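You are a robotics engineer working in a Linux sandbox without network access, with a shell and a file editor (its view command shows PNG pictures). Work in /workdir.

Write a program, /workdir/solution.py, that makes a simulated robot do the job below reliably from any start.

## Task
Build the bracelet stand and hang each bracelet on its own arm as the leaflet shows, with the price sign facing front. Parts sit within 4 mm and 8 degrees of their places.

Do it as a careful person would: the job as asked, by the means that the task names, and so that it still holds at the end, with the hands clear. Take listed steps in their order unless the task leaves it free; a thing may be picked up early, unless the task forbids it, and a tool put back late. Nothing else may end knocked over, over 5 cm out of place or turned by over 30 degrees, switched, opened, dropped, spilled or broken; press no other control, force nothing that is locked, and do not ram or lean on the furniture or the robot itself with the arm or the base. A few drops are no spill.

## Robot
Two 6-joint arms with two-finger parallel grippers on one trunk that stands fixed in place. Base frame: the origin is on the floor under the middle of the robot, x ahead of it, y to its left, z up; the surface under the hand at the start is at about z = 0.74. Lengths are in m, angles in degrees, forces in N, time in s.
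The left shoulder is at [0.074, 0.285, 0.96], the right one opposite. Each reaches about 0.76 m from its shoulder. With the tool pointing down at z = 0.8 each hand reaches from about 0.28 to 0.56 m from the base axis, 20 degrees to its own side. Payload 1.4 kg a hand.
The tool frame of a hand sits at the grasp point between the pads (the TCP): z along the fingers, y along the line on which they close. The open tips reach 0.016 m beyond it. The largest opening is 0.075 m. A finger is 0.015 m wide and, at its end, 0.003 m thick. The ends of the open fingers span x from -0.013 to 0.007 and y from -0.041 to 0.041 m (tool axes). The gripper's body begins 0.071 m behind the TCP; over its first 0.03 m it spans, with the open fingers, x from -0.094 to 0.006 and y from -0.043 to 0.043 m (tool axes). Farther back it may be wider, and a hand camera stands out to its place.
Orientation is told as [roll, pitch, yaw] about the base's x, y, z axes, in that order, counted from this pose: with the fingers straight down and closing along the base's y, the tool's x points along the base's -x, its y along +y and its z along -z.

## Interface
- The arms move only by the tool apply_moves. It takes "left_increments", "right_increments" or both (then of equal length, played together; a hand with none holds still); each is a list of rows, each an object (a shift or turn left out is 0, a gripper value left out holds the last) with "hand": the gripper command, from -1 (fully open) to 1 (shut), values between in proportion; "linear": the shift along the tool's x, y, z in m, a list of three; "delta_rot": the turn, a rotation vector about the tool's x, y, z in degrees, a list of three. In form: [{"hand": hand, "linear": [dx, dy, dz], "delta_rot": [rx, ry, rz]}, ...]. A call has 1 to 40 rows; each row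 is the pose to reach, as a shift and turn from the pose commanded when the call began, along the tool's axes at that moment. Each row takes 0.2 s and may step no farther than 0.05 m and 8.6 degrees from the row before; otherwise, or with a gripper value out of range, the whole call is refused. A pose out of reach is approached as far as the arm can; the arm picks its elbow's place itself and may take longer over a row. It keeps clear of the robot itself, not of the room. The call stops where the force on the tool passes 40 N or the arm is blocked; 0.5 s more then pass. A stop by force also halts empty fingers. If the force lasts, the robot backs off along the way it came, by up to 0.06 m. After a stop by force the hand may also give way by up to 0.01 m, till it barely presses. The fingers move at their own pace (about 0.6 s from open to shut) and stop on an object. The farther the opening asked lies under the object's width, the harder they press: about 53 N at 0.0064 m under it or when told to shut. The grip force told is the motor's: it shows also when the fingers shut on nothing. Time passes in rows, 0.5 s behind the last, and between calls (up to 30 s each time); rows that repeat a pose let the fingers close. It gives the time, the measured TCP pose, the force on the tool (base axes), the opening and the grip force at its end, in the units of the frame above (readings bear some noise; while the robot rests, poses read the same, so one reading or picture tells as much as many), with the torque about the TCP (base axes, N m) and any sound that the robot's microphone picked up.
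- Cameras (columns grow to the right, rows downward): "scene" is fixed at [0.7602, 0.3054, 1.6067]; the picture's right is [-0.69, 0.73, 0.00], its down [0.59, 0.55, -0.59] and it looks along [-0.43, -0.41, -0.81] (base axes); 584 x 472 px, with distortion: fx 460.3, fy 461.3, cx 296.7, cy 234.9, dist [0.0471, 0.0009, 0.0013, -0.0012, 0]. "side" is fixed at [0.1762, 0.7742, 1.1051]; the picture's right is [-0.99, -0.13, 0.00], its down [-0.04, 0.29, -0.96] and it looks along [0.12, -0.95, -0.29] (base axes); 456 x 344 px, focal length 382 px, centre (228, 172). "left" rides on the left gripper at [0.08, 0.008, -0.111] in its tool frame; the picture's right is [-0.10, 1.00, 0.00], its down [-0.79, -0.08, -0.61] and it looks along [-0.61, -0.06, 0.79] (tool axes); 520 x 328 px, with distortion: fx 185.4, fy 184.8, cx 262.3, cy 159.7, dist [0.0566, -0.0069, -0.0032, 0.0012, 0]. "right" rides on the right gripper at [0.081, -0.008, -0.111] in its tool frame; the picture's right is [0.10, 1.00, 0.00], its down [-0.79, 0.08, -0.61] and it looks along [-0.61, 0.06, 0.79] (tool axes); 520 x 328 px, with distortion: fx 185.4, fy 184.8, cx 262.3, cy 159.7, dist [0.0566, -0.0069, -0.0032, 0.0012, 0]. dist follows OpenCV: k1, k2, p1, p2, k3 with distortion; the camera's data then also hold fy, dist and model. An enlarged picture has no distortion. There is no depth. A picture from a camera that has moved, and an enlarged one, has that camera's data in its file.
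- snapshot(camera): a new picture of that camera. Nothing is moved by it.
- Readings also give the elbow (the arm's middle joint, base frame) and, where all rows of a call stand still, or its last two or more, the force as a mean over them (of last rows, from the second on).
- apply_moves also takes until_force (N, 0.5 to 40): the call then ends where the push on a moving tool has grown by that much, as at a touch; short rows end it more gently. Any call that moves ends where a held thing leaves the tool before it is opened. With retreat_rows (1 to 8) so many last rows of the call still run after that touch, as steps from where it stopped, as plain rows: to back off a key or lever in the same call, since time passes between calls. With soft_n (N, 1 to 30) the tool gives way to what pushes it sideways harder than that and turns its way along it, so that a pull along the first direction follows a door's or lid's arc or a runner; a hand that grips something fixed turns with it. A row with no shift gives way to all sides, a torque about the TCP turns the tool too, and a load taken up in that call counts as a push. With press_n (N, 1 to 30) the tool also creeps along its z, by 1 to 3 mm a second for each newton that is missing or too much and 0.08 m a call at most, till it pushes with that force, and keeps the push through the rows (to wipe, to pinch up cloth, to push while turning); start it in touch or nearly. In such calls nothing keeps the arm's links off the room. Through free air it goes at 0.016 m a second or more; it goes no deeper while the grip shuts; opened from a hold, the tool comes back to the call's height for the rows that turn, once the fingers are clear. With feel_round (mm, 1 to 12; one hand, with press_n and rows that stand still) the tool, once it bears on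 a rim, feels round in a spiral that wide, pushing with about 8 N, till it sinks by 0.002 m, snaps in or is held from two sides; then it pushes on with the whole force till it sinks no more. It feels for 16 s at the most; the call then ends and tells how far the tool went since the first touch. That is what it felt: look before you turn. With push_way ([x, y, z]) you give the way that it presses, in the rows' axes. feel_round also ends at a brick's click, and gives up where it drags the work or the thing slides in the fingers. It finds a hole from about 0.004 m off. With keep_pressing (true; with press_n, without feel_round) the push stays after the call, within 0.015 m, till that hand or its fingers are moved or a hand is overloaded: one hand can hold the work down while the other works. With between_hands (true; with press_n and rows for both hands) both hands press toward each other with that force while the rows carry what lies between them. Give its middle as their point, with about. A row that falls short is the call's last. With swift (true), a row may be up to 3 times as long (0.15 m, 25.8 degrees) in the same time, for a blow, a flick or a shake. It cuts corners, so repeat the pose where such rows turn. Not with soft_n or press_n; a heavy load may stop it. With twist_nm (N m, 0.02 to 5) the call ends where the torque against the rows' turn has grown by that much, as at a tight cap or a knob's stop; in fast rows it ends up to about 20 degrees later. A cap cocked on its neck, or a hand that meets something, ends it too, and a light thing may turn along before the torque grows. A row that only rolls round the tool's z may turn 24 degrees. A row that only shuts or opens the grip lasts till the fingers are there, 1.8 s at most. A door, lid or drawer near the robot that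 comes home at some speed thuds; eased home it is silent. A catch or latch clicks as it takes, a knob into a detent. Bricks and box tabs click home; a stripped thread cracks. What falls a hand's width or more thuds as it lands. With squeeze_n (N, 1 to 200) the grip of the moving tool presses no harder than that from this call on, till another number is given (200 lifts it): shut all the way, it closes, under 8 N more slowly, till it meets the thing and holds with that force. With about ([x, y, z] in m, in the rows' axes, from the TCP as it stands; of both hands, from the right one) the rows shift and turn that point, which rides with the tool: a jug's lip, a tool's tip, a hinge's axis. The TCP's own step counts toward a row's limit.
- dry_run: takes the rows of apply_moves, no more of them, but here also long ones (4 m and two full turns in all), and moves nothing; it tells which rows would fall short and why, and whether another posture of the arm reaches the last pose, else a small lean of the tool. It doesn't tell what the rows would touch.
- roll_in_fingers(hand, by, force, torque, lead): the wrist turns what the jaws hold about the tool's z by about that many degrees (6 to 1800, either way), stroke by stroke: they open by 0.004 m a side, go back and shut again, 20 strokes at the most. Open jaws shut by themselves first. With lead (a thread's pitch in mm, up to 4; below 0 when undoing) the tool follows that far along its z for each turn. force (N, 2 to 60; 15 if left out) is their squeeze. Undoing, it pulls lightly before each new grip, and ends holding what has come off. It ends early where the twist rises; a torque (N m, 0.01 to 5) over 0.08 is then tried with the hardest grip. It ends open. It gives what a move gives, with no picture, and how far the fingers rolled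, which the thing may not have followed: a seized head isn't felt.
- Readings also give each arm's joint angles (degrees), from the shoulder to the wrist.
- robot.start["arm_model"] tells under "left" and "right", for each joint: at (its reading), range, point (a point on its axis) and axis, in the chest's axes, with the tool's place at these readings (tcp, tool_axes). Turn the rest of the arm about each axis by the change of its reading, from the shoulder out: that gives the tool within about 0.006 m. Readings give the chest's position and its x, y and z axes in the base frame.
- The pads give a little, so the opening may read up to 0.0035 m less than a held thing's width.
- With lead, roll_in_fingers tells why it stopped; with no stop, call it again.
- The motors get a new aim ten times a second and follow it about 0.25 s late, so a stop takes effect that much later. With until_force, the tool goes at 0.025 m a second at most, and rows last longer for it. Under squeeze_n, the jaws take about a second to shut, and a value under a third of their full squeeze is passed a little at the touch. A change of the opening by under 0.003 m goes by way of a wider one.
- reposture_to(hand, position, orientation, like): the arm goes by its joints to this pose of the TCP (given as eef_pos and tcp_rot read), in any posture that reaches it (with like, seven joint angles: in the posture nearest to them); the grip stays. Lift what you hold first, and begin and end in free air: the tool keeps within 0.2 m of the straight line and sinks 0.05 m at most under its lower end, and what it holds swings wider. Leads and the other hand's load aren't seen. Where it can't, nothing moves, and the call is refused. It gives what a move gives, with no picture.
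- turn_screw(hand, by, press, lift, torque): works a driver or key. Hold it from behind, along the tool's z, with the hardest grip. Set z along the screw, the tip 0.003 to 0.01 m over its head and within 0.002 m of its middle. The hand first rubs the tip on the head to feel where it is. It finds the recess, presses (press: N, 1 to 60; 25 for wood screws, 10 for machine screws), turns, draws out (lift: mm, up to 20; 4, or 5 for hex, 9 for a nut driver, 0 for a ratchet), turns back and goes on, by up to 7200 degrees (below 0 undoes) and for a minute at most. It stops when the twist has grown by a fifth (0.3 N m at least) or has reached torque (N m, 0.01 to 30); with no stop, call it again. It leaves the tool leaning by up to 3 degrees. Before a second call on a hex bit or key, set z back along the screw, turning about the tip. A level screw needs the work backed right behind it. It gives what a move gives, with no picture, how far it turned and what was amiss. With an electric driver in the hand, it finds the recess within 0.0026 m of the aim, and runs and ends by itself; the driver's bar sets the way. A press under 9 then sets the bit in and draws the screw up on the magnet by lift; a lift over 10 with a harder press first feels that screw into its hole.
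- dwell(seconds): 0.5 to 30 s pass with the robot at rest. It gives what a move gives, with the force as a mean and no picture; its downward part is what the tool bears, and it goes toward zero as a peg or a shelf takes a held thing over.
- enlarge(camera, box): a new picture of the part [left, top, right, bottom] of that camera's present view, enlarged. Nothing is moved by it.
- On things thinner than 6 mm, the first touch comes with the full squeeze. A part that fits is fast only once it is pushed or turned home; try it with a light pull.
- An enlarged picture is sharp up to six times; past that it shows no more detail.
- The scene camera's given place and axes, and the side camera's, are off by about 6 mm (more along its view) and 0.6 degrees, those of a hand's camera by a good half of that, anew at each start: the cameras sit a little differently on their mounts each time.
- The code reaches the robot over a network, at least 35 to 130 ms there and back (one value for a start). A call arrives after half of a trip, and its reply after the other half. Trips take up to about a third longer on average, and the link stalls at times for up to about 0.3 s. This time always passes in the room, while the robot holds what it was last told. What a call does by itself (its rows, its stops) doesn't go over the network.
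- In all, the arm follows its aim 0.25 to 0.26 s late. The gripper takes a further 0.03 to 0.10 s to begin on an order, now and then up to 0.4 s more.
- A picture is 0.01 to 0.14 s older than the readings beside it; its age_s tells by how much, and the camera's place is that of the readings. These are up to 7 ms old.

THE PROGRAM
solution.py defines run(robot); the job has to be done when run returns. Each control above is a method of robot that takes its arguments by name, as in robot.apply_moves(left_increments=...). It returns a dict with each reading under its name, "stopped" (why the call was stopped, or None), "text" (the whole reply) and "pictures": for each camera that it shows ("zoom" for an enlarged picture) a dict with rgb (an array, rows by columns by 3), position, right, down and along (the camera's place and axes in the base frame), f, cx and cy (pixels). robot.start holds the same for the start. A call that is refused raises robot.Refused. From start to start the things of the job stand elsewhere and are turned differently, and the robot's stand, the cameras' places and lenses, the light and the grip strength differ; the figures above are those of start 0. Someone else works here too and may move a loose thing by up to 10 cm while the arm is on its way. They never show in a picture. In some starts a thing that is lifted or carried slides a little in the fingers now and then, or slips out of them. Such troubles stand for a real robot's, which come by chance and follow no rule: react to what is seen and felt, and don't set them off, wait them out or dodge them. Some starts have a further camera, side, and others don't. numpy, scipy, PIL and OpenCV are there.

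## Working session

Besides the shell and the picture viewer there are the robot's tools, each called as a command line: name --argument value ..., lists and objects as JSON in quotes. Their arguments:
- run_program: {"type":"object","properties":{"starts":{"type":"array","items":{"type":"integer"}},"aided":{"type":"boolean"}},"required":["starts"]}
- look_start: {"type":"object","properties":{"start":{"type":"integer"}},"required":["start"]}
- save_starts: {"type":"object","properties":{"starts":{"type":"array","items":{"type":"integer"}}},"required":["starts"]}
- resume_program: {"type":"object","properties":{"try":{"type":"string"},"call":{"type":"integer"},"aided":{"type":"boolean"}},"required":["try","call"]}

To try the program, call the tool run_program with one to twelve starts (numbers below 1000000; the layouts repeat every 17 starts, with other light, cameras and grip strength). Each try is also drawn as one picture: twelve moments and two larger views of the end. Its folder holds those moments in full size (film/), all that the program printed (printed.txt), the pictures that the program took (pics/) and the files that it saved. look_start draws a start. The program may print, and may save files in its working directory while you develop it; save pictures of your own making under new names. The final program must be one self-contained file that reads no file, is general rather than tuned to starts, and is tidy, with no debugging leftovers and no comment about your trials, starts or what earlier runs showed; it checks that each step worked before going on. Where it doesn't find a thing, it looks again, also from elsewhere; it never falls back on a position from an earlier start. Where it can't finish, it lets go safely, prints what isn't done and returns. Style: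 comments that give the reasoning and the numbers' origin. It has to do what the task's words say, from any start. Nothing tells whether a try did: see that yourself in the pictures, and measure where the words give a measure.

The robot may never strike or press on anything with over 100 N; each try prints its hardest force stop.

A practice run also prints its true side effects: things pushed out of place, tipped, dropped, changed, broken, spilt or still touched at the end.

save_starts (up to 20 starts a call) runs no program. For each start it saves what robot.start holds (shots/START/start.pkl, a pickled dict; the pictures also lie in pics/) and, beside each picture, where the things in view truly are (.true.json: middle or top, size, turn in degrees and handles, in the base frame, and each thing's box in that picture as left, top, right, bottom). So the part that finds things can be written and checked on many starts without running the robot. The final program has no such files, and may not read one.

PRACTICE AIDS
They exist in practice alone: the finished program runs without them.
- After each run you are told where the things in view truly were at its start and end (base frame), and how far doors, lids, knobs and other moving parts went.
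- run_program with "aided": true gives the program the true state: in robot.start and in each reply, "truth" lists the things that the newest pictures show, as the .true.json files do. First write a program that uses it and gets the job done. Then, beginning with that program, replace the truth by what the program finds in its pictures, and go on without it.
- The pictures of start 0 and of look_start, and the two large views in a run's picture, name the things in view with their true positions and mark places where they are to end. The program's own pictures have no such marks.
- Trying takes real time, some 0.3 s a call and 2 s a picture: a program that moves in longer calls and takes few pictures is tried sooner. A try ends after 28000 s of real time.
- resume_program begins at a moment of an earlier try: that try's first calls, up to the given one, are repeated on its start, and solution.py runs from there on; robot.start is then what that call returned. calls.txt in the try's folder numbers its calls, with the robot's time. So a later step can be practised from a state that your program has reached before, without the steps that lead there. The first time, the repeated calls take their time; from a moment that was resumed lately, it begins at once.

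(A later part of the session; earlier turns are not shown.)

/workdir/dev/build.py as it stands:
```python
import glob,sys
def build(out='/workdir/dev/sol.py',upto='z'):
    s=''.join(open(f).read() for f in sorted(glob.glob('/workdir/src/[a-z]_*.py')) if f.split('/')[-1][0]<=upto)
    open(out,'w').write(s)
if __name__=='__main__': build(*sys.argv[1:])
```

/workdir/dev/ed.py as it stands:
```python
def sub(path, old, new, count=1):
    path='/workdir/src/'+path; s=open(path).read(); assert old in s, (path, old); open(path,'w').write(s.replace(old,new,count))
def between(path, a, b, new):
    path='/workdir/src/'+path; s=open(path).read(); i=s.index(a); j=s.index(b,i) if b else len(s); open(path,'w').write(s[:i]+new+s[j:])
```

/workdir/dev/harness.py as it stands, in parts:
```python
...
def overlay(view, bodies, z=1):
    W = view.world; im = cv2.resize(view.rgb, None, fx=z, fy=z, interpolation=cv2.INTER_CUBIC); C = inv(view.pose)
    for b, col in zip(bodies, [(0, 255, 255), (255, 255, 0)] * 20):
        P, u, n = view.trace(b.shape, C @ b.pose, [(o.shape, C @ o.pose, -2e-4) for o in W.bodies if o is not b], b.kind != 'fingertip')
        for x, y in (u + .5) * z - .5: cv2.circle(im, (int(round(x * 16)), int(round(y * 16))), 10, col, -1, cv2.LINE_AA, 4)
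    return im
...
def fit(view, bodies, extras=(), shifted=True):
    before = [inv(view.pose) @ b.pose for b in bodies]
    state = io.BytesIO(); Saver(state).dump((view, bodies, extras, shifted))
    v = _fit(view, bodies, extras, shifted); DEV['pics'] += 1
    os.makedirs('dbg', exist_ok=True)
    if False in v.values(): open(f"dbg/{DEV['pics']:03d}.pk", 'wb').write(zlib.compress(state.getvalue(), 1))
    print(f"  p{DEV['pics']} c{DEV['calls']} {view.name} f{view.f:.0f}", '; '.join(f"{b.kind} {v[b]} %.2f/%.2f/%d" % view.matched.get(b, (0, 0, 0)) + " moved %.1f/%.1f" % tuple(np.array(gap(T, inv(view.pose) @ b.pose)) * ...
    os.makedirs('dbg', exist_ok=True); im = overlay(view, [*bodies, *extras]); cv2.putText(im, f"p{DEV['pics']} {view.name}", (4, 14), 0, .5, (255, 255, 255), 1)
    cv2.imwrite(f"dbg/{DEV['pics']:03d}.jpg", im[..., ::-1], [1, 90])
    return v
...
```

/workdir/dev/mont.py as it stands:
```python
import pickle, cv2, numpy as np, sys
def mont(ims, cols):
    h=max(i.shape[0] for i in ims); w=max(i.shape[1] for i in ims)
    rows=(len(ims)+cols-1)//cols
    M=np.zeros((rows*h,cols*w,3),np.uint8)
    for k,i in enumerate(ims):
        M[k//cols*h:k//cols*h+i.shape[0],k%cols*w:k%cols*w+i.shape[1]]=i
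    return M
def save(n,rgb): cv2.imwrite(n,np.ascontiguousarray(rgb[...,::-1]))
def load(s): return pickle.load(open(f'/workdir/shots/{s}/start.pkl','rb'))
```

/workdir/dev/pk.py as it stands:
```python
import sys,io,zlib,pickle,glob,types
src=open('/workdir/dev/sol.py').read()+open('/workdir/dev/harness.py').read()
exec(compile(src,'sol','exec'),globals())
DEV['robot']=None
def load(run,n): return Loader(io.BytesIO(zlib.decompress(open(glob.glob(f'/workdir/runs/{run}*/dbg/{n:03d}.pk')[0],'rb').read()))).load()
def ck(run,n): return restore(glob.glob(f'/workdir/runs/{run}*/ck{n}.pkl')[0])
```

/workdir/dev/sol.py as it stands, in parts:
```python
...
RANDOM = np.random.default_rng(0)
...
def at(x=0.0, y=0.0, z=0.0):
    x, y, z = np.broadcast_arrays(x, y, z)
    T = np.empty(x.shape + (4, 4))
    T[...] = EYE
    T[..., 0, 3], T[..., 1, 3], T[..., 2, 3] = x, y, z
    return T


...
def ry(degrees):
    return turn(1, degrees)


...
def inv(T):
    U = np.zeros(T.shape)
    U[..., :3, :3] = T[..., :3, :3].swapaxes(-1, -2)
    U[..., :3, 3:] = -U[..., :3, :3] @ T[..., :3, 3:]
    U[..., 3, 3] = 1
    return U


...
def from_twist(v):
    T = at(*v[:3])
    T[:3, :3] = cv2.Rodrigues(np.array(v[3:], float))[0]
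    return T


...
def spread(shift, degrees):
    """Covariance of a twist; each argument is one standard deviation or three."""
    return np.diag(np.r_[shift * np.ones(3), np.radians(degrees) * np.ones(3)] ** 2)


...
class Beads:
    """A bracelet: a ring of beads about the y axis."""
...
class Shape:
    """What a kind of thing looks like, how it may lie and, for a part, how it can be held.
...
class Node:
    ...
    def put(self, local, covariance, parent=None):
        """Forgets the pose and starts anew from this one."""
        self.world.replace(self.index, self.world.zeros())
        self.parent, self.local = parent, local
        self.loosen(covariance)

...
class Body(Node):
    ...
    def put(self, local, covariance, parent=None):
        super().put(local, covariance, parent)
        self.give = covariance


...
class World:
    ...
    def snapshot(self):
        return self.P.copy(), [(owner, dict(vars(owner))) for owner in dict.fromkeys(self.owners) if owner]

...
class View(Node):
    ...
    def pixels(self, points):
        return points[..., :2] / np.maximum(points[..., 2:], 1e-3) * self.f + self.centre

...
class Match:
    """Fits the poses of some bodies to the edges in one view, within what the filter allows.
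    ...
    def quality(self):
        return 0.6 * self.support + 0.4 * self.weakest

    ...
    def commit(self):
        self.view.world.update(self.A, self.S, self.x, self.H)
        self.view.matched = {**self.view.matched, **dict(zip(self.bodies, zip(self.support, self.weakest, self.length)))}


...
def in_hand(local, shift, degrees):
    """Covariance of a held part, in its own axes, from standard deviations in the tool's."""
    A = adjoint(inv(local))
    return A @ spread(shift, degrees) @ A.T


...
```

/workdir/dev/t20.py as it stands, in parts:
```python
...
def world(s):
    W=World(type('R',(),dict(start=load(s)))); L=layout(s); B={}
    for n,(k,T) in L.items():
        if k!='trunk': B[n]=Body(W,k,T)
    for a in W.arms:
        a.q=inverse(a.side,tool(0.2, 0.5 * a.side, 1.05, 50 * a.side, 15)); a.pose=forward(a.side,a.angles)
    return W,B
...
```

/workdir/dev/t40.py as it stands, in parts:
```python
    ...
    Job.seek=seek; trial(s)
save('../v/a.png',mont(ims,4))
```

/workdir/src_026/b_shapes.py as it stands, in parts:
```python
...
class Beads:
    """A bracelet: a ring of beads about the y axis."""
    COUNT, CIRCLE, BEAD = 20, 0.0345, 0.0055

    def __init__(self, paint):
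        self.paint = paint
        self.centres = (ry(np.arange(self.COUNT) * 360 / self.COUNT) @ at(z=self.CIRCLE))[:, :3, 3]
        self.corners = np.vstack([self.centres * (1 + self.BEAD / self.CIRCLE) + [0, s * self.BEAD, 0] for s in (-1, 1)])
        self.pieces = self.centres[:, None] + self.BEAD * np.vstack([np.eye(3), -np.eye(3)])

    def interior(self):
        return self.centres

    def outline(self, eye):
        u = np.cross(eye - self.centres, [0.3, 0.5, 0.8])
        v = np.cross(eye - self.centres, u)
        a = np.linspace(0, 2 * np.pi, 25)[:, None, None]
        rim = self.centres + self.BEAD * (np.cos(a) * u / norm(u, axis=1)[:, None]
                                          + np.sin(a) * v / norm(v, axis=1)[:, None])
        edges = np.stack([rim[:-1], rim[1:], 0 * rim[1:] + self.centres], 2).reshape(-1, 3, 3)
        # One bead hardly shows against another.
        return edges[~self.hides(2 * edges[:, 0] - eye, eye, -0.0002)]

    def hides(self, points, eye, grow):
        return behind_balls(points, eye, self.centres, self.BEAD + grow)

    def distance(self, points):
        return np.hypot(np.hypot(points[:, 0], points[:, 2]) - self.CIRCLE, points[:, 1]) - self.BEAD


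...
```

View /workdir/runs/027_start28/film.png

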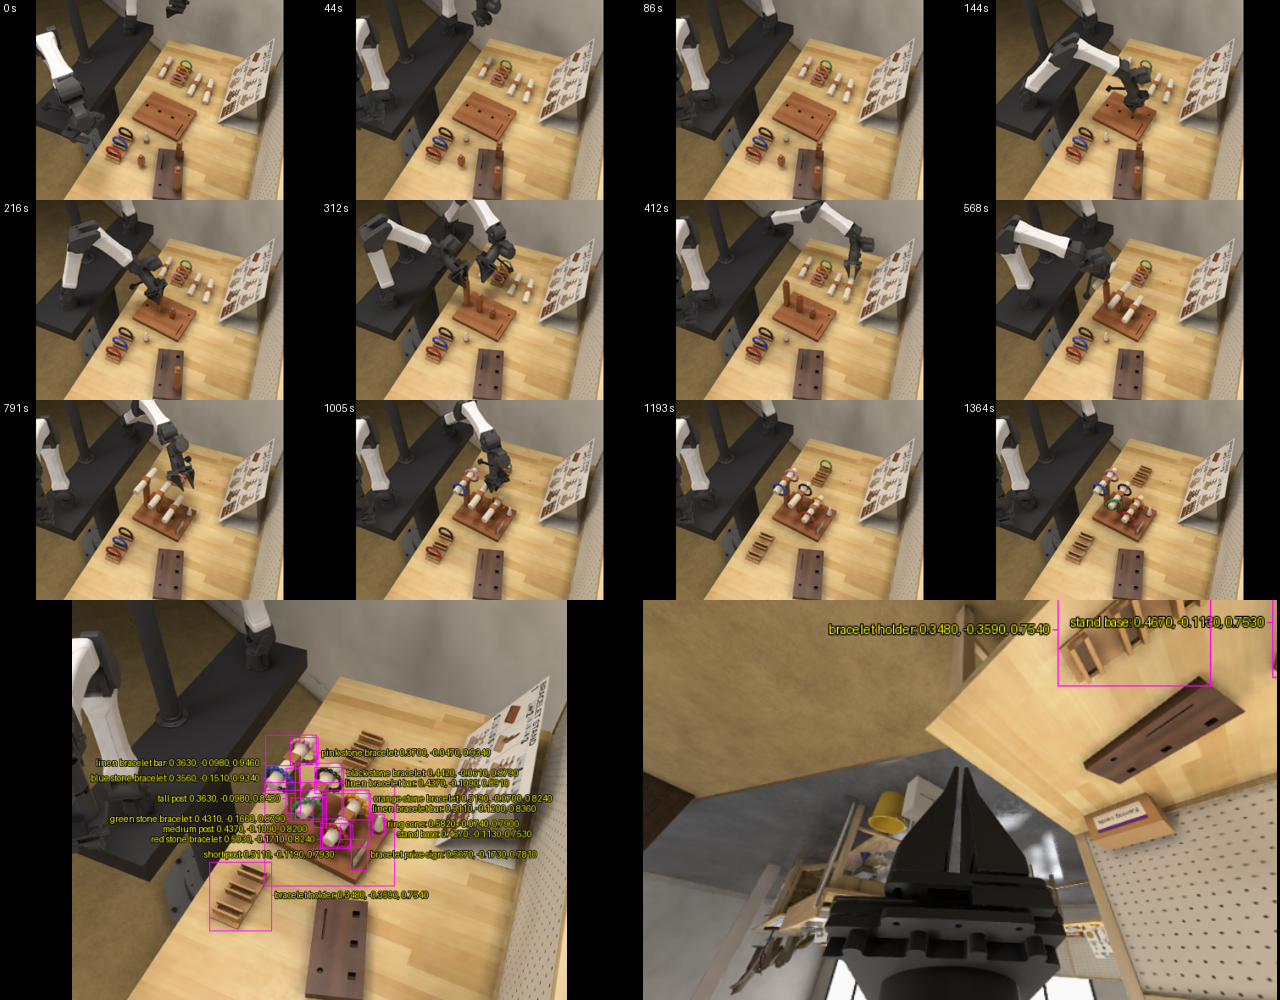

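```bash
cd /workdir; grep -h -E "seek sign" runs/027*/log.txt | cut -c1-70; echo; for s in 19 26; do echo == $s; grep -E "seek green|RECOVER|DONE green|green.*(True|False)|^pick.*green" runs/027_start$s/log.txt | cut -c1-150 | head -40; done; grep -h seek runs/027*/log.txt | awk '{s=$(NF-4); } {print}' | grep -E " 0\.[0-6]" | cut -c1-60 | head -50
```

```text
   seek sign 0.91 [ 308.4 -381.9  753.9] False
   seek sign 0.93 [ 532.8 -223.6  754. ] False
   seek sign 0.89 [ 461.9 -261.3  753.7] False
   seek sign 0.94 [ 513.  -400.8  753.7] False
   seek sign 0.90 [ 550.8 -186.4  754. ] False
   seek sign 0.93 [ 579.3 -349.6  753.7] False
   seek sign 0.93 [ 477.3 -390.7  753.4] False
   seek sign 0.92 [ 532.2 -222.8  753.8] False
   seek sign 0.72 [768.3 475.4 740. ] False
   seek sign 0.65 [768.7 475.6 740. ] True
   seek sign 0.65 [769.  475.6 740. ] True
   seek sign 0.66 [769.2 475.7 740. ] True
   seek sign 0.66 [769.6 475.8 740. ] True
   seek sign 0.93 [ 564.9 -356.5  753.6] False

== 19
   seek green 0.83 [254.5 278.  785.8] False
pick c419 t936 cpu89 left cost 0.8 at [-9.7  0.  42.4] green
  p147 c423 left f191 green True 0.92/0.80/50 moved 2.5/0.1 +1/1
  p148 c426 left f373 green True 0.85/0.76/94 moved 1.5/0.1 +0/1
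  p149 c429 left f346 green True 0.85/0.66/94 moved 0.3/0.2 +0/1
  p150 c435 left f318 green True 0.86/0.77/58 moved 2.1/1.2 +0/1
  p151 c438 left f317 green True 0.87/0.82/39 moved 13.3/5.1 +1/1
  p152 c439 left f191 bar True 0.95/0.87/156 moved 0.5/0.2; green True 0.87/0.73/31 moved 0.6/0.3 +4/6
  p153 c442 left f191 bar True 0.93/0.88/141 moved 1.1/0.3; green True 0.93/0.75/30 moved 0.1/0.1 +6/6
  p154 c443 left f387 green True 0.86/0.64/66 moved 1.2/0.4; bar True 0.96/0.93/227 moved 0.2/0.4 +3/4
  p155 c444 scene f2917 green False 0.00/0.00/0 moved 0.6/0.2; bar True 0.95/0.88/246 moved 0.5/0.2 +3/4
  p156 c449 left f346 green False 0.00/0.00/0 moved 1.1/0.2 +5/6
  p157 c450 scene f2678 green False 0.00/0.00/0 moved 0.2/0.0 +4/6
  p159 c453 right f454 green False 0.00/0.00/0 moved 0.6/0.3 +6/6
RECOVER 454 the green is not in its place
   seek green 0.79 [369.2  81.5 745.5] False
RECOVER 485 no grasp brings the green to its place
RECOVER 520 no grasp brings the green to its place
pick c553 t1256 cpu131 left cost 7.0 at [ -1.2 -34.5  13.1] green
  p160 c555 left f191 green True 0.82/0.60/66 moved 2.3/0.5 +2/2
  p161 c557 left f327 green False 0.00/0.00/0 moved 1.5/0.2 +2/2
  p163 c560 right f470 green True 0.76/0.71/79 moved 1.3/1.0 +2/2
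  p164 c563 left f304 green False 0.00/0.00/0 moved 0.3/0.0 +2/2
  p166 c566 right f606 green True 0.87/0.80/55 moved 12.8/7.4 +2/2
  p167 c571 left f286 green False 0.00/0.00/0 moved 0.0/0.0 +2/3
  p169 c574 right f598 green False 0.00/0.00/0 moved 0.5/0.1 +3/3
RECOVER 575 the green is not in its place
   seek green 0.45 [ 202.8  448.9 1040.8] False
   seek green 0.70 [ 218.2  466.7 1061.8] False
   seek green 0.76 [ 222.8  472.7 1065.3] False
  p172 c600 left f256 green True 0.59/0.45/170 moved 3.3/0.6 
  p173 c602 right f191 green True 0.77/0.65/26 moved 1.5/0.2 
  p174 c604 right f338 green True 0.81/0.74/72 moved 8.9/8.4 
  p175 c606 right f324 green True 0.79/0.66/77 moved 1.1/0.4 
  p176 c611 right f302 green True 0.81/0.67/48 moved 6.4/1.5 
  p177 c614 right f304 green True 0.80/0.76/50 moved 2.5/0.3 +2/2
  p178 c615 right f191 bar True 0.96/0.87/144 moved 0.4/0.1; green True 0.85/0.78/33 moved 0.2/0.0 +6/6
  p179 c618 right f191 bar True 0.98/0.88/161 moved 0.7/0.2; green True 0.85/0.76/33 moved 0.1/0.1 +5/6
  p180 c619 right f371 green True 0.67/0.44/58 moved 0.6/0.3; bar True 0.97/0.94/241 moved 0.4/0.4 +4/4
  p181 c620 scene f2917 green False 0.00/0.00/0 moved 0.8/0.1; bar True 0.95/0.90/242 moved 0.6/1.6 +3/4
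== 26
   seek green 0.77 [330.5 277.  786.2] False
RECOVER 50 the rack was lifted with the tall post
RECOVER 389 left arm: pose out of reach
pick c448 t1037 cpu95 left cost 0.8 at [-16.1   0.   40. ] green
  p151 c452 left f191 green True 1.00/1.00/34 moved 5.9/7.5 +0/1
  p152 c454 left f358 green True 0.86/0.77/74 moved 1.4/0.7 +0/1
  p153 c456 left f333 green True 0.89/0.75/73 moved 0.7/0.6 +0/1
  p154 c460 left f308 green True 0.82/0.73/49 moved 1.3/1.7 +0/1
  p155 c462 left f309 green True 1.00/1.00/30 moved 13.5/4.3 +1/1
  p156 c463 left f191 bar True 0.97/0.95/145 moved 2.5/0.3; green True 0.91/0.80/22 moved 0.6/0.3 +4/6
  p157 c465 left f191 bar True 1.00/1.00/118 moved 2.0/0.3; green True 0.95/0.89/21 moved 0.1/0.1 +3/6
  p158 c466 left f380 green True 0.88/0.78/43 moved 1.3/0.2; bar True 0.99/0.98/193 moved 0.9/0.5 +2/4
  p159 c467 scene f2802 green False 0.00/0.00/0 moved 0.4/0.1; bar True 0.96/0.92/251 moved 2.8/1.8 +2/4
  p160 c471 left f321 green True 0.71/0.61/87 moved 2.7/7.8 +6/6
DONE green 23 [ 0.7  1.7 -0.1 -0.4 -1.3  7.4]
   seek green 0.76 [388.7  92.5 745.6] False
RECOVER 547 no grasp brings the green to its place
RECOVER 547 no grasp brings the green to its place
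pick c571 t1358 cpu135 right cost 8.0 at [ -1.1 -34.5  11.6] green
  p180 c574 right f191 green True 0.78/0.72/49 moved 8.3/1.6 +3/4
  p181 c576 right f316 green True 0.65/0.60/75 moved 1.5/0.8 +2/4
  p182 c578 right f297 green True 0.75/0.73/79 moved 5.7/8.5 +1/3
  p183 c582 right f274 green False 0.00/0.00/0 moved 0.0/0.0 +2/4
  p185 c585 left f450 green False 0.00/0.00/0 moved 0.2/0.1 +1/4
RECOVER 586 the green is not in its place
   seek green 0.00 [ 177.1 -525.3 1042. ] True
   seek green 0.60 [ 164.8 -506.2 1000.7] False
   seek green 0.61 [ 164.2 -505.8 1000.9] True
pick c615 t1502 cpu150 right cost 7.2 at [ -1.  -34.5  11.8] green
  p189 c619 right f191 green False 0.00/0.00/0 moved 0.0/0.0 
  p190 c620 right f320 green False 0.00/0.00/0 moved 0.0/0.0 
  p192 c624 left f498 green False 0.00/0.00/0 moved 0.0/0.0 
RECOVER 626 the green is not in its place
   seek green 0.81 [ 461.1 -520.2  745.1] False
pick c655 t1626 cpu162 right cost 6.5 at [-1.  34.5 12. ] green
  p193 c657 right f191 green True 0.71/0.61/134 moved 4.5/1.5 
  p194 c659 right f367 green True 0.65/0.55/253 moved 4.1/0.9 
  p195 c661 right f339 green True 0.63/0.50/246 moved 0.4/0.3 
  p196 c665 right f318 green False 0.00/0.00/0 moved 0.0/0.0 
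  p198 c669 left f722 green True 0.83/0.76/101 moved 16.0/1.7 
   seek cone 0.61 [ 614.  -554.9  740. ] False
   seek cone 0.65 [ 208.5 -359.8  740. ] False
   seek cone 0.62 [ 615.6 -557.9  740. ] False
   seek cone 0.68 [201.2  60.6 740. ] False
   seek cone 0.64 [228.8  84.6 740. ] False
   seek cone 0.57 [ 613.8 -546.   740. ] False
   seek cone 0.67 [ 633.5 -554.1  740. ] False
   seek green 0.45 [ 202.8  448.9 1040.8] False
   seek green 0.69 [313.5 123.1 786.2] False
   seek green 0.69 [312.9 127.5 786.2] True
   seek carton 0.63 [ 918.2 -547.   740.1] False
   seek green 0.00 [ 177.1 -525.3 1042. ] True
   seek green 0.60 [ 164.8 -506.2 1000.7] False
   seek green 0.61 [ 164.2 -505.8 1000.9] True
   seek sign 0.65 [768.7 475.6 740. ] True
   seek sign 0.65 [769.  475.6 740. ] True
   seek sign 0.66 [769.2 475.7 740. ] True
   seek sign 0.66 [769.6 475.8 740. ] True
```

```bash
cd /workdir; cat dev/dm.py; python - <<'EOF'
import cv2,numpy as np
ims=[]
for r,ns in (('19',(150,151,154,155)),('26',(154,155,158,159))):
    for n in ns:
        im=cv2.imread(f'/workdir/runs/027_start{r}/dbg/{n:03d}.jpg'); ims.append(cv2.resize(im,(480,int(480*im.shape[0]/im.shape[1]))))
H=max(i.shape[0] for i in ims); ims=[np.pad(i,((0,H-i.shape[0]),(0,0),(0,0))) for i in ims]
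cv2.imwrite('/workdir/v/a.png',np.vstack([np.hstack(ims[:4]),np.hstack(ims[4:])]))
EOF
```

```text
import sys,cv2,glob
from mont import mont,save
d=glob.glob(f'/workdir/runs/{sys.argv[1]}*')[0]; cols=int(sys.argv[2]); ims=[]
for a in sys.argv[3:]:
    r=list(map(int,a.split('-')))
    for i in range(r[0],r[-1]+1):
        im=cv2.imread(f'{d}/dbg/{i:03d}.jpg')
        if im is not None:
            k=min(1560/cols/im.shape[1],1560/cols*.63/im.shape[0]); ims.append(cv2.resize(im[...,::-1],None,fx=k,fy=k,interpolation=cv2.INTER_AREA))
save('/workdir/v/a.png',mont(ims,cols))
```

View /workdir/v/a.png

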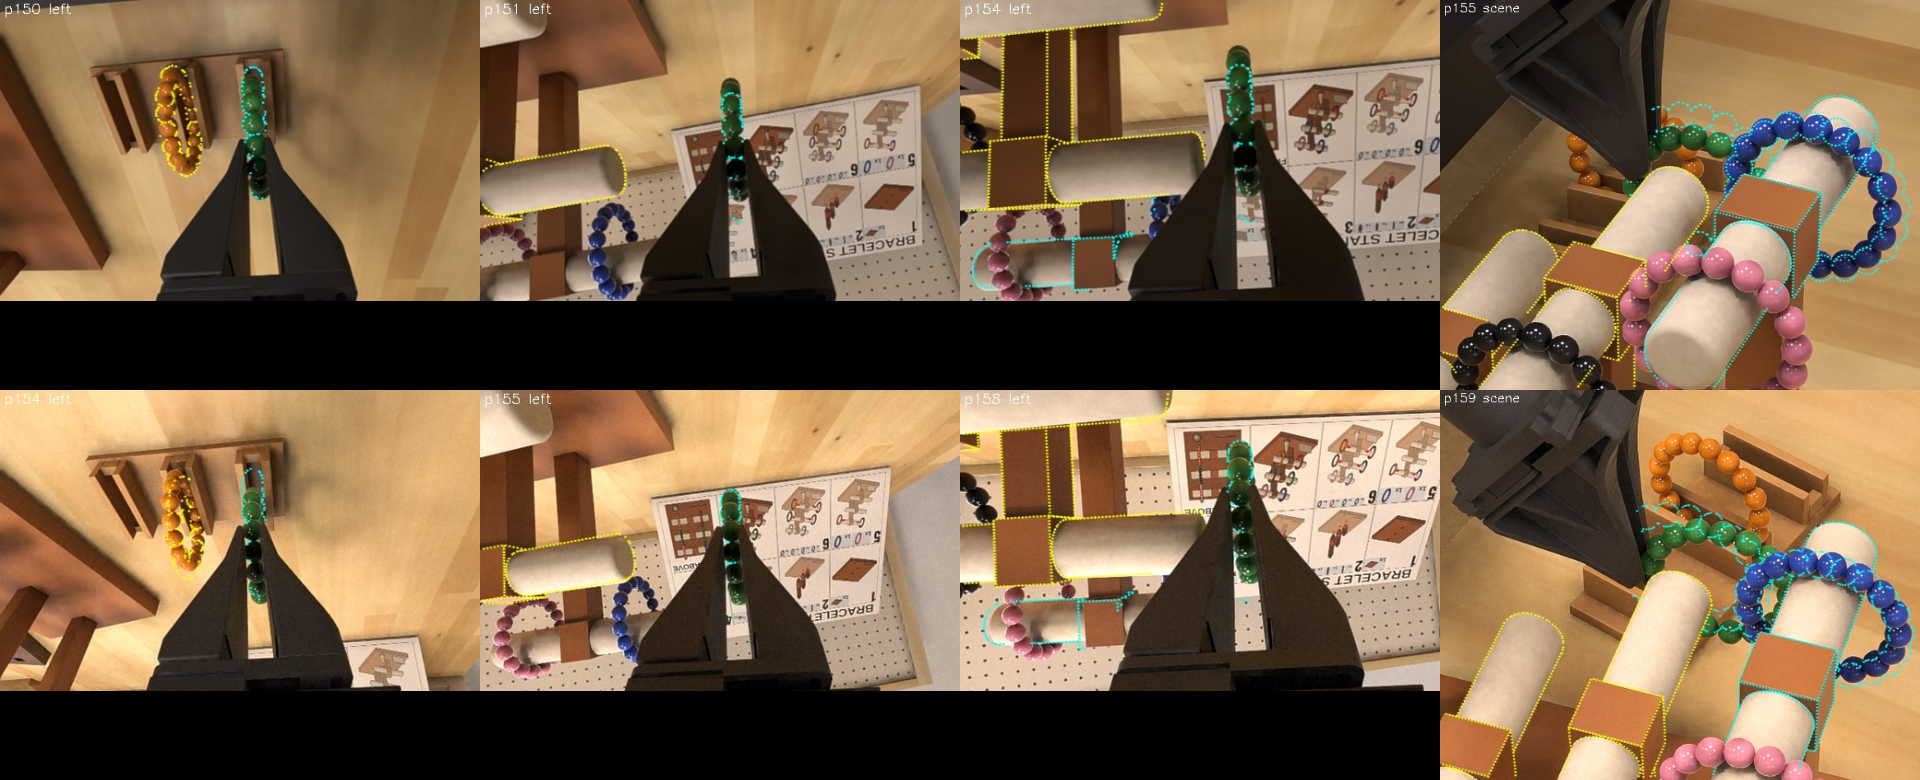

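```bash
cd /workdir/dev; grep -h -E "scene f[0-9]+ (pink|blue|black|green|orange|red) " ../runs/027*/log.txt | awk '{print $5,$6}' | sort | uniq -c; cat > t42.py <<'EOF'
from pk import *
from mont import mont,save
ims=[]
for a in sys.argv[1:]:
    r,n=a.split(':'); view,bodies,extras,sh=load('027_start'+r,int(n)); W=view.world; b=bodies[0]; L0=b.local; snap=W.snapshot(); res=[]; t=time.time()
    for dx in np.arange(-.018,.019,.006):
      for dz in np.arange(-.018,.019,.006):
        for ph in (-6,0,6):
            b.put(at(dx,0,dz)@L0@ry(ph),in_hand(L0,[.002,.001,.002],[1,2,1]),b.parent); m=Match(view,[b],1); res.append((m.quality[0],m.support[0],m.length[0],dx,dz,ph))
    res.sort(reverse=True); q,s,l,dx,dz,ph=res[0]
    print(a,b.kind,[('%.2f/%.2f/%d'%x[:3],round(x[3]*1e3),round(x[4]*1e3),x[5]) for x in res[:4]],'%.0fs'%(time.time()-t))
    b.put(at(dx,0,dz)@L0@ry(ph),in_hand(L0,[.002,.001,.002],[1,2,1]),b.parent); Match(view,[b],1).commit(); print('   shift',(b.local[:3,3]-L0[:3,3])*1e3)
    ims.append(overlay(view,[b]))
save('../v/a.png',mont(ims,3))
EOF
grep -E "scene f[0-9]+ (pink|blue|black|green|orange|red) False" ../runs/027_start2[235]/log.txt | cut -c1-90 | head -12
```

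```text
      4 black False
      1 black True
      6 blue False
      6 green False
      3 green True
      3 orange False
      7 pink False
      3 red False
      1 red True
../runs/027_start22/log.txt:  p132 c456 scene f3139 pink False 0.00/0.00/0 moved 0.9/0.0; 
../runs/027_start22/log.txt:  p142 c478 scene f2836 blue False 0.00/0.00/0 moved 0.9/0.1; 
../runs/027_start22/log.txt:  p152 c500 scene f3223 black False 0.00/0.00/0 moved 0.7/0.1;
../runs/027_start22/log.txt:  p161 c522 scene f2882 green False 0.00/0.00/0 moved 0.1/0.1;
../runs/027_start22/log.txt:  p171 c544 scene f3289 orange False 0.00/0.00/0 moved 0.6/0.2
../runs/027_start22/log.txt:  p181 c566 scene f2957 red False 0.00/0.00/0 moved 0.7/0.1; b
../runs/027_start23/log.txt:  p153 c489 scene f2270 pink False 0.00/0.00/0 moved 0.6/0.1; 
../runs/027_start23/log.txt:  p163 c513 scene f2131 blue False 0.00/0.00/0 moved 0.3/0.1; 
../runs/027_start25/log.txt:  p127 c398 scene f2590 pink False 0.00/0.00/0 moved 0.3/0.0; 
../runs/027_start25/log.txt:  p137 c420 scene f2892 blue False 0.00/0.00/0 moved 2.8/0.5; 
../runs/027_start25/log.txt:  p147 c441 scene f2554 black False 0.00/0.00/0 moved 0.9/0.2;
../runs/027_start25/log.txt:  p179 c515 scene f2814 red False 0.00/0.00/0 moved 2.1/0.4; b
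```

```bash
cd /workdir/dev; export OMP_NUM_THREADS=1 OPENBLAS_NUM_THREADS=1; python t42.py 19:155 26:159 22:132 22:152 23:163 25:179
```

```text
19:155 green [('0.73/0.76/74', 12, 12, -6), ('0.71/0.75/61', 0, 18, 6), ('0.69/0.74/68', -6, 18, -6), ('0.67/0.72/87', 18, 6, -6)] 2s
   shift [10.6  0.4 11.6]
26:159 green [('0.65/0.67/147', -6, 12, 6), ('0.63/0.66/136', -6, 18, 0), ('0.62/0.65/152', -12, 12, -6), ('0.62/0.66/141', 0, 12, 0)] 2s
   shift [-4.6  0.4 12.9]
22:132 pink [('0.55/0.56/227', -6, 6, 6), ('0.54/0.57/219', 0, 6, -6), ('0.48/0.52/225', 0, 0, 6), ('0.46/0.50/225', -6, 0, 6)] 2s
   shift [-3.6 -0.8  3.7]
22:152 black [('0.57/0.59/222', 0, -6, 6), ('0.56/0.65/219', 6, -6, 0), ('0.56/0.61/220', 0, -6, 0), ('0.54/0.56/222', 6, -6, 6)] 2s
   shift [ 3.3  0.3 -6. ]
23:163 blue [('0.63/0.68/210', 6, -6, 0), ('0.62/0.67/217', -12, 0, 0), ('0.61/0.68/214', 0, -6, -6), ('0.61/0.68/219', 0, 0, 0)] 2s
   shift [ 6.6 -2.1 -6.5]
25:179 red [('0.70/0.74/195', 0, -6, 0), ('0.65/0.66/201', 0, -6, -6), ('0.62/0.67/200', 6, 0, -6), ('0.60/0.62/192', 6, -6, -6)] 2s
   shift [ 1.4  1.1 -5.6]
```

View /workdir/v/a.png

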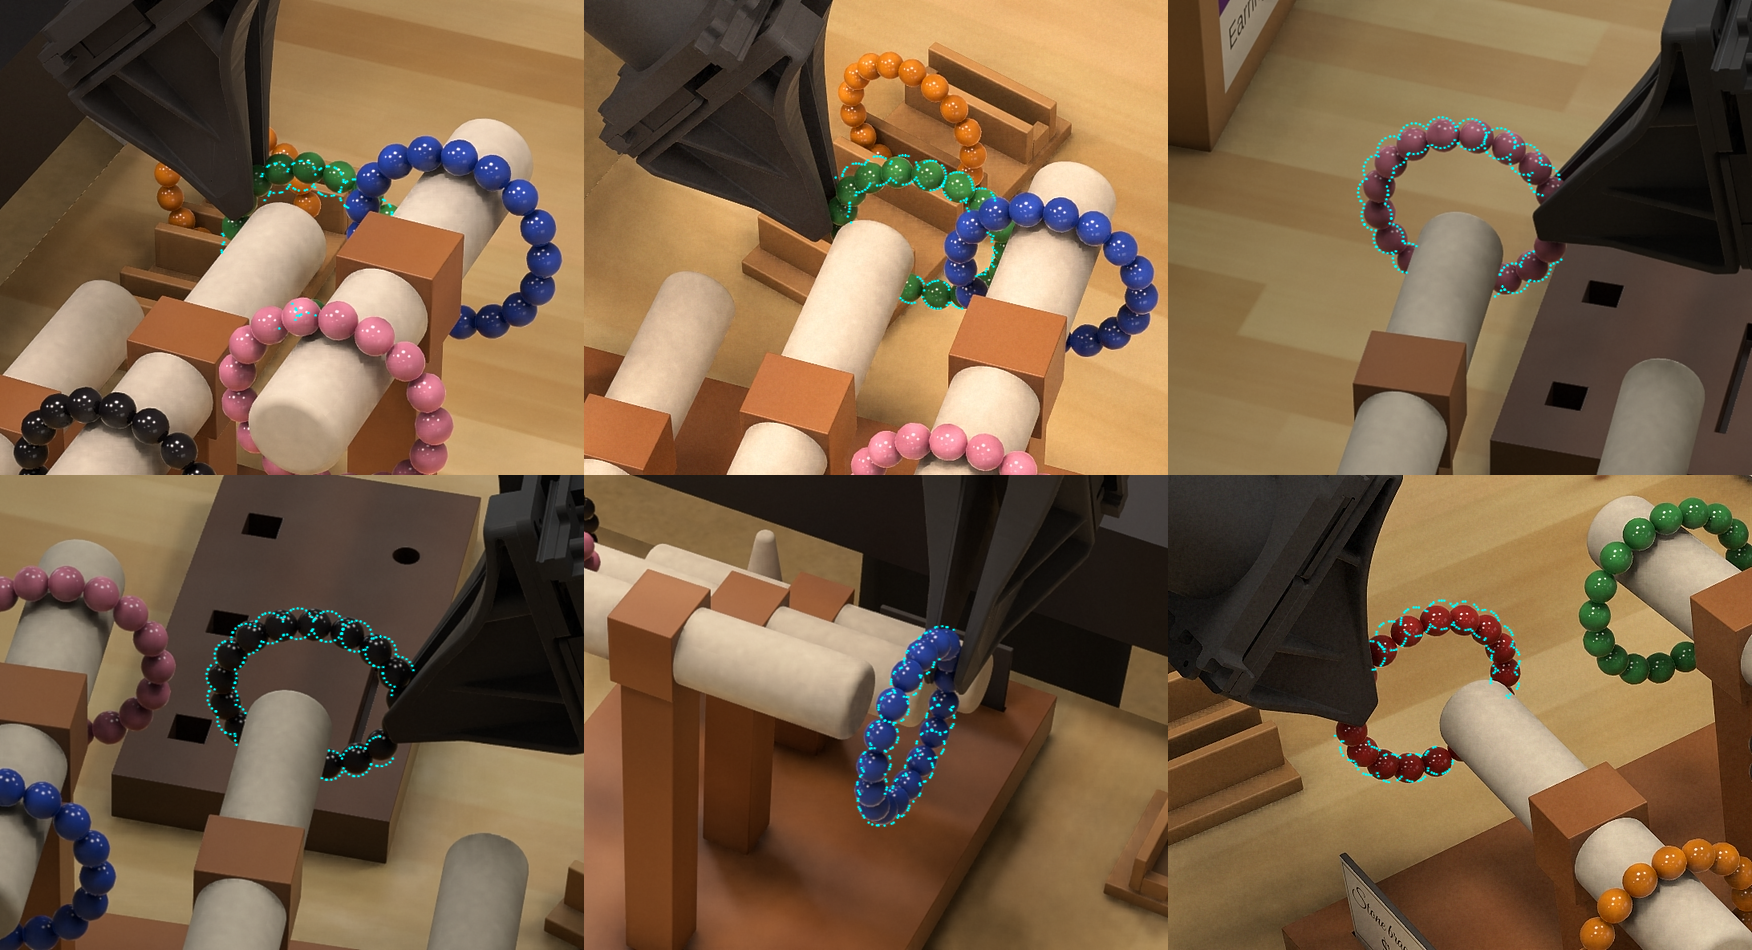

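```bash
cd /workdir/dev; export OMP_NUM_THREADS=1 OPENBLAS_NUM_THREADS=1; cat > t43.py <<'EOF'
from pk import *
from mont import mont,save
ims=[]
for a in sys.argv[1:]:
    r,n=a.split(':'); view,bodies,extras,sh=load('027_start'+r,int(n)); W=view.world; b=bodies[0]; L0=b.local; out=[]
    for count in (18,19,20,21,22):
      res=[]
      for circ in (.0325,.0335,.0345,.0355):
        Beads.COUNT,Beads.CIRCLE=count,circ; Beads.BEAD=min(.0055,circ*np.sin(np.pi/count)*1.02); b.shape=Shape([Beads(b.kind)])
        for ph in np.arange(-9,9,3):
          for k in range(3):
            T=at(RANDOM.normal(0,.003),0,RANDOM.normal(0,.003))@L0@ry(ph)
            b.put(T,in_hand(T,[.003,.001,.003],[2,1.5,2]),b.parent); m=Match(view,[b],1); res.append((m.quality[0],circ,m.x[6],T,b.shape))
      res.sort(key=lambda x:-x[0]); out.append((res[0][0],count,*res[0][1:]))
    print(a,b.kind,['%.2f n%d r%.1f w%.1f'%(o[0],o[1],o[2]*1e3,o[3]) for o in out])
    o=max(out,key=lambda o:o[0]); b.shape=o[5]; Beads.COUNT,Beads.CIRCLE=o[1:3]; b.put(o[4],in_hand(o[4],[.003,.001,.003],[2,1.5,2]),b.parent); Match(view,[b],1).commit(); ims.append(overlay(view,[b]))
save('../v/a.png',mont(ims,3))
EOF
python t43.py 22:132 22:152 22:142 25:127 25:179 22:161
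```

```text
22:132 pink ['0.61 n18 r35.5 w0.6', '0.55 n19 r32.5 w-1.6', '0.55 n20 r32.5 w-0.6', '0.55 n21 r35.5 w-2.1', '0.52 n22 r34.5 w-0.4']
22:152 black ['0.57 n18 r34.5 w-0.5', '0.58 n19 r32.5 w-0.2', '0.63 n20 r33.5 w-1.3', '0.59 n21 r32.5 w-0.7', '0.59 n22 r33.5 w-0.1']
22:142 blue ['0.60 n18 r34.5 w0.2', '0.59 n19 r35.5 w0.6', '0.54 n20 r33.5 w-0.6', '0.55 n21 r32.5 w0.3', '0.54 n22 r32.5 w-0.2']
25:127 pink ['0.74 n18 r32.5 w0.5', '0.71 n19 r33.5 w0.2', '0.66 n20 r35.5 w-0.1', '0.64 n21 r34.5 w-0.2', '0.65 n22 r34.5 w0.6']
25:179 red ['0.72 n18 r32.5 w-1.3', '0.72 n19 r32.5 w-1.7', '0.71 n20 r32.5 w-0.9', '0.71 n21 r32.5 w-0.6', '0.72 n22 r34.5 w-1.7']
22:161 green ['0.60 n18 r32.5 w-1.4', '0.64 n19 r34.5 w0.3', '0.60 n20 r32.5 w-0.7', '0.58 n21 r32.5 w-0.7', '0.59 n22 r33.5 w-1.5']
```

```bash
cd /workdir/dev; cat > t44.py <<'EOF'
from pk import *
from mont import mont,save
ims=[]
for a,box in (('26:159',(230,20,430,220)),('22:132',(170,100,400,310)),('25:179',(390,10,584,220))):
    r,n=a.split(':'); view,bodies,extras,sh=load('027_start'+r,int(n)); x0,y0,x1,y1=box
    im=cv2.resize(view.rgb[y0:y1,x0:x1],None,fx=2.6,fy=2.6,interpolation=cv2.INTER_CUBIC); ims.append(np.clip(im.astype(float)*1.3,0,255).astype(np.uint8))
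save('../v/a.png',mont(ims,3))
EOF
python t44.py
```

```text
(no output)
```

View /workdir/v/a.png

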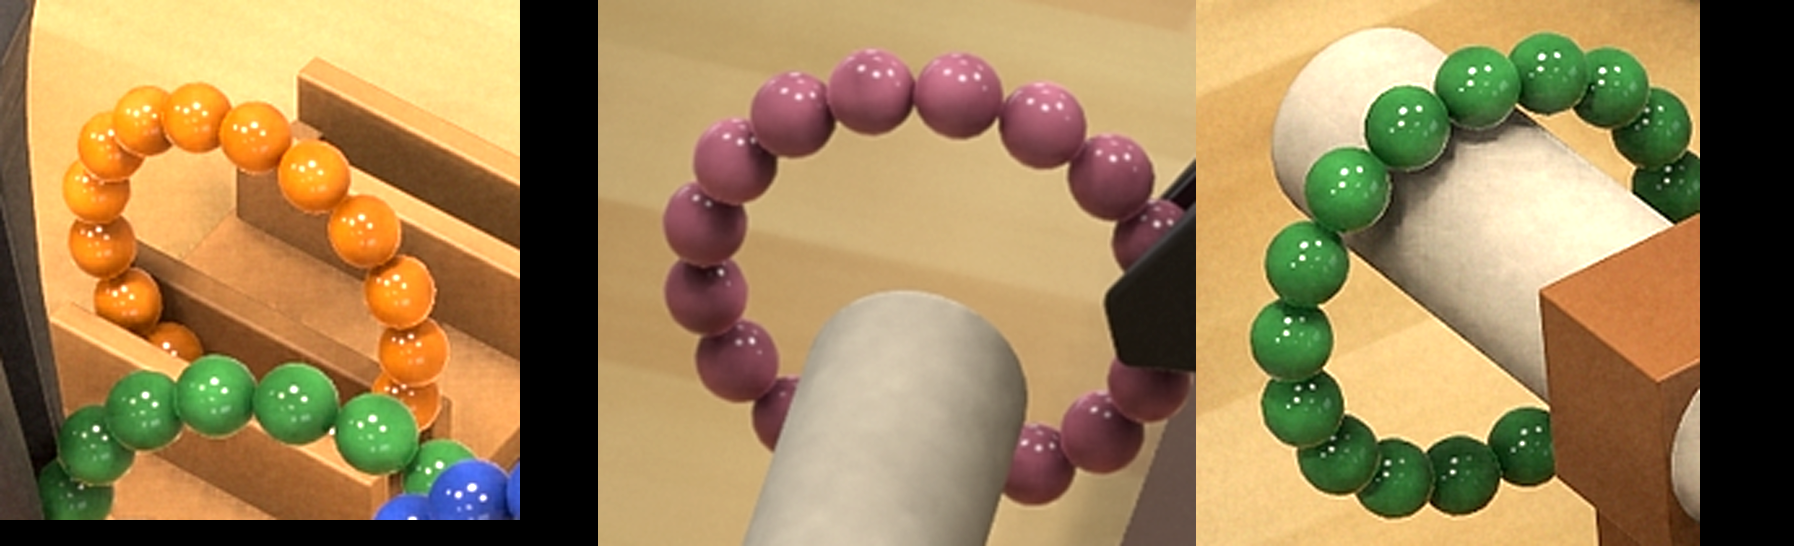

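```bash
cd /workdir/dev; export OMP_NUM_THREADS=1 OPENBLAS_NUM_THREADS=1; cat > t45.py <<'EOF'
from pk import *
from scipy.optimize import least_squares
D={'22:132':((170,100,598),'pink',[(0,737,360),(1,707,293),(2,705,223),(3,735,160),(4,793,113),(5,871,91),(6,960,95),(7,1043,125),(8,1111,177),(9,1155,240),(11,1150,382),(12,1102,432),(13,1033,463)],86),
'25:179':((390,10,1196),'green',[(0,1528,446),(1,1461,474),(2,1394,478),(3,1337,456),(4,1302,406),(5,1292,339),(6,1307,263),(7,1348,189),(8,1407,127),(9,1478,86),(10,1547,72),(11,1608,87),(12,1652,127)],84),
'26:159':((230,20,0),'orange',[(0,127,298),(1,102,243),(2,96,189),(3,112,146),(4,149,120),(5,197,117),(6,255,136),(7,314,176),(8,364,229),(9,399,291),(10,413,351)],70)}
for a,((x0,y0,ox),kind,P,dia) in D.items():
    r,n=a.split(':'); view,bodies,extras,sh=load('027_start'+r,int(n)); b=next(b for b in view.world.bodies if b.kind==kind)
    P=np.array(P,float); u=(P[:,1:]-[ox,0]+.5)/2.6-.5+[x0,y0]; T0=inv(view.pose)@b.pose; out=[]
    for N in range(16,22):
        best=None
        for sg in (1,-1):
          for ph in range(0,360,60):
            def f(x):
                T=at(x[0],x[1],0)@T0@from_twist(np.r_[0,0,0,x[2:5]]); return (view.pixels((T@ry(ph+sg*P[:,0]*360/N)@at(z=x[5]))[:,:3,3])-u).ravel()
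            s=least_squares(f,[0,0,0,0,0,.034])
            if best is None or s.cost<best.cost: best=s
        out.append('N%d %.2f r%.1f'%(N,np.sqrt(2*best.cost/len(u)),abs(best.x[5])*1e3))
    print(a,kind,out,'bead %.2f'%(dia/2.6/2/view.f*(T0[2,3]-.02)*1e3))
EOF
python t45.py; python - <<'EOF'
import json,glob
f=glob.glob('/workdir/shots/0/pics/*scene.true.json')[0]; d=json.load(open(f))
for t in (d if isinstance(d,list) else d.get('things',d)):
    s=json.dumps(t)
    if 'stone' in s: print(s[:300]); break
EOF
```

```text
22:132 pink ['N16 3.59 r34.0', 'N17 0.51 r33.2', 'N18 4.25 r32.7', 'N19 7.47 r32.3', 'N20 10.13 r32.3', 'N21 12.29 r33.7'] bead 5.92
25:179 green ['N16 2.44 r33.4', 'N17 0.38 r33.2', 'N18 3.14 r33.6', 'N19 5.53 r34.2', 'N20 7.50 r35.3', 'N21 9.13 r36.6'] bead 5.99
26:159 orange ['N16 1.76 r31.9', 'N17 0.52 r33.0', 'N18 1.28 r34.9', 'N19 2.28 r37.1', 'N20 3.13 r39.5', 'N21 3.85 r42.1'] bead 5.82
{"name": "red stone bracelet", "centre": [0.231, -0.444, 0.786], "size": [0.011, 0.08, 0.08], "yaw": -91.0, "tilt": 2, "foot_top_z": [0.746, 0.827], "box": [214, 127, 238, 153]}
```

```bash
cd /workdir; python - <<'EOF'
import sys; sys.path.insert(0,'/workdir/dev')
from ed import *
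sub('b_shapes.py','COUNT, CIRCLE, BEAD = 20, 0.0345, 0.0055','COUNT, CIRCLE, BEAD = 17, 0.0332, 0.0058')
EOF
python dev/build.py; cd dev; export OMP_NUM_THREADS=1 OPENBLAS_NUM_THREADS=1; cat > t46.py <<'EOF'
from pk import *
import re
C=[]
for f in sorted(glob.glob('../runs/027*/log.txt')):
    for l in open(f):
        m=re.match(r'  p(\d+) c\d+ scene f\d+ (pink|blue|black|green|orange|red) False.*bar',l)
        if m: C.append((f.split('/')[2],int(m[1])))
for r,n in C:
    view,bodies,extras,sh=load(r,n); W=view.world; b=bodies[0]; L0=b.local; out=[]; t=time.time()
    for tries in (4,4,20,20,60):
        b.put(L0,in_hand(L0,[.006,.001,.006],[1.5,0,1.5])+spread(0,[0,8,0]),b.parent); m=Match(view,[b],tries); d=((L0@from_twist(m.x[:6]))[:3,3]-L0[:3,3])*1e3
        out.append('%.2f (%.0f,%.0f)'%(m.quality[0],d[0],d[2]))
    print(r[-2:],n,b.kind,int(m.length[0]),out,'%.1fs'%(time.time()-t))
EOF
python t46.py
```

```text
19 123 pink 304 ['0.49 (-1,4)', '0.96 (-0,5)', '0.94 (-1,5)', '0.97 (-1,5)', '0.95 (-0,5)'] 0.3s
19 135 blue 246 ['0.95 (-3,3)', '0.96 (-3,3)', '0.97 (-3,3)', '0.96 (-3,3)', '0.97 (-3,3)'] 0.3s
19 145 black 279 ['0.98 (1,-5)', '0.98 (1,-5)', '0.98 (1,-5)', '0.98 (1,-5)', '0.98 (1,-5)'] 0.1s
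19 155 green 78 ['0.51 (10,8)', '0.51 (10,8)', '0.85 (7,7)', '0.82 (3,8)', '0.86 (8,7)'] 1.2s
19 181 green 77 ['0.62 (6,6)', '0.86 (-0,8)', '0.77 (-0,8)', '0.81 (-0,8)', '0.82 (-1,8)'] 1.2s
19 191 orange 278 ['0.62 (0,-6)', '0.95 (4,-5)', '0.97 (4,-5)', '0.96 (4,-5)', '0.94 (3,-5)'] 0.2s
19 201 red 79 ['0.98 (-0,-5)', '0.98 (-0,-5)', '0.98 (-0,-5)', '0.98 (-0,-5)', '0.98 (-0,-5)'] 0.1s
22 132 pink 237 ['0.83 (-5,1)', '0.93 (-4,2)', '0.97 (-4,2)', '0.99 (-4,2)', '0.97 (-4,2)'] 0.3s
22 142 blue 301 ['0.96 (-4,-1)', '0.96 (-4,-1)', '0.96 (-4,-1)', '0.96 (-4,-1)', '0.96 (-4,-1)'] 0.1s
22 152 black 236 ['0.93 (4,-5)', '0.77 (4,-5)', '0.93 (4,-5)', '0.95 (4,-5)', '0.93 (4,-5)'] 0.2s
22 161 green 259 ['0.47 (-0,-3)', '0.47 (-0,-3)', '0.93 (3,-8)', '0.92 (3,-8)', '0.94 (3,-8)'] 0.5s
22 171 orange 211 ['0.50 (2,-5)', '0.48 (2,-5)', '0.77 (5,-5)', '0.96 (5,-5)', '0.98 (4,-5)'] 0.6s
22 181 red 270 ['0.43 (0,-6)', '0.96 (3,-6)', '0.96 (3,-5)', '0.97 (3,-5)', '0.97 (3,-5)'] 0.4s
23 153 pink 179 ['0.94 (5,-7)', '0.94 (5,-7)', '0.94 (5,-7)', '0.94 (5,-7)', '0.94 (5,-7)'] 0.1s
23 163 blue 217 ['0.99 (1,-5)', '0.99 (1,-5)', '0.99 (1,-5)', '0.99 (1,-5)', '0.99 (1,-5)'] 0.1s
25 127 pink 237 ['0.55 (-1,3)', '0.95 (2,-2)', '0.97 (2,-2)', '0.96 (2,-2)', '0.94 (2,-2)'] 0.2s
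25 137 blue 213 ['0.98 (0,-3)', '0.98 (0,-3)', '0.98 (0,-3)', '0.98 (0,-3)', '0.98 (0,-3)'] 0.1s
25 147 black 240 ['0.64 (1,-5)', '0.64 (1,-5)', '0.73 (4,-5)', '0.98 (3,-5)', '0.98 (3,-5)'] 0.8s
25 179 red 205 ['0.93 (2,-6)', '0.93 (2,-6)', '0.93 (2,-6)', '0.93 (2,-6)', '0.93 (2,-6)'] 0.1s
26 120 pink 267 ['0.97 (3,-1)', '0.97 (3,-1)', '0.97 (3,-1)', '0.97 (3,-1)', '0.97 (3,-1)'] 0.1s
26 129 pink 258 ['0.50 (5,3)', '0.82 (6,-2)', '0.98 (4,-3)', '0.97 (4,-3)', '0.97 (4,-3)'] 0.3s
26 139 blue 207 ['0.98 (2,-6)', '0.98 (2,-6)', '0.98 (2,-6)', '0.98 (2,-6)', '0.98 (2,-6)'] 0.1s
26 149 black 253 ['0.63 (2,-5)', '0.59 (1,-9)', '0.98 (4,-5)', '0.97 (4,-6)', '0.89 (3,-6)'] 0.3s
26 159 green 153 ['0.62 (-4,7)', '0.57 (-2,4)', '0.67 (-0,10)', '0.62 (-2,9)', '0.97 (-5,14)'] 0.6s
26 169 orange 239 ['0.69 (4,-2)', '0.65 (-1,-2)', '0.99 (3,-4)', '0.99 (4,-4)', '0.98 (5,-3)'] 0.4s
28 138 pink 212 ['0.97 (-2,3)', '0.97 (-2,3)', '0.97 (-2,3)', '0.97 (-2,3)', '0.97 (-2,3)'] 0.1s
28 148 blue 247 ['0.97 (0,-0)', '0.97 (0,-0)', '0.97 (0,-0)', '0.97 (0,-0)', '0.97 (0,-0)'] 0.1s
28 196 green 193 ['0.16 (2,1)', '0.15 (-2,-10)', '0.19 (5,-9)', '0.22 (7,-12)', '0.21 (6,-11)'] 1.3s
```

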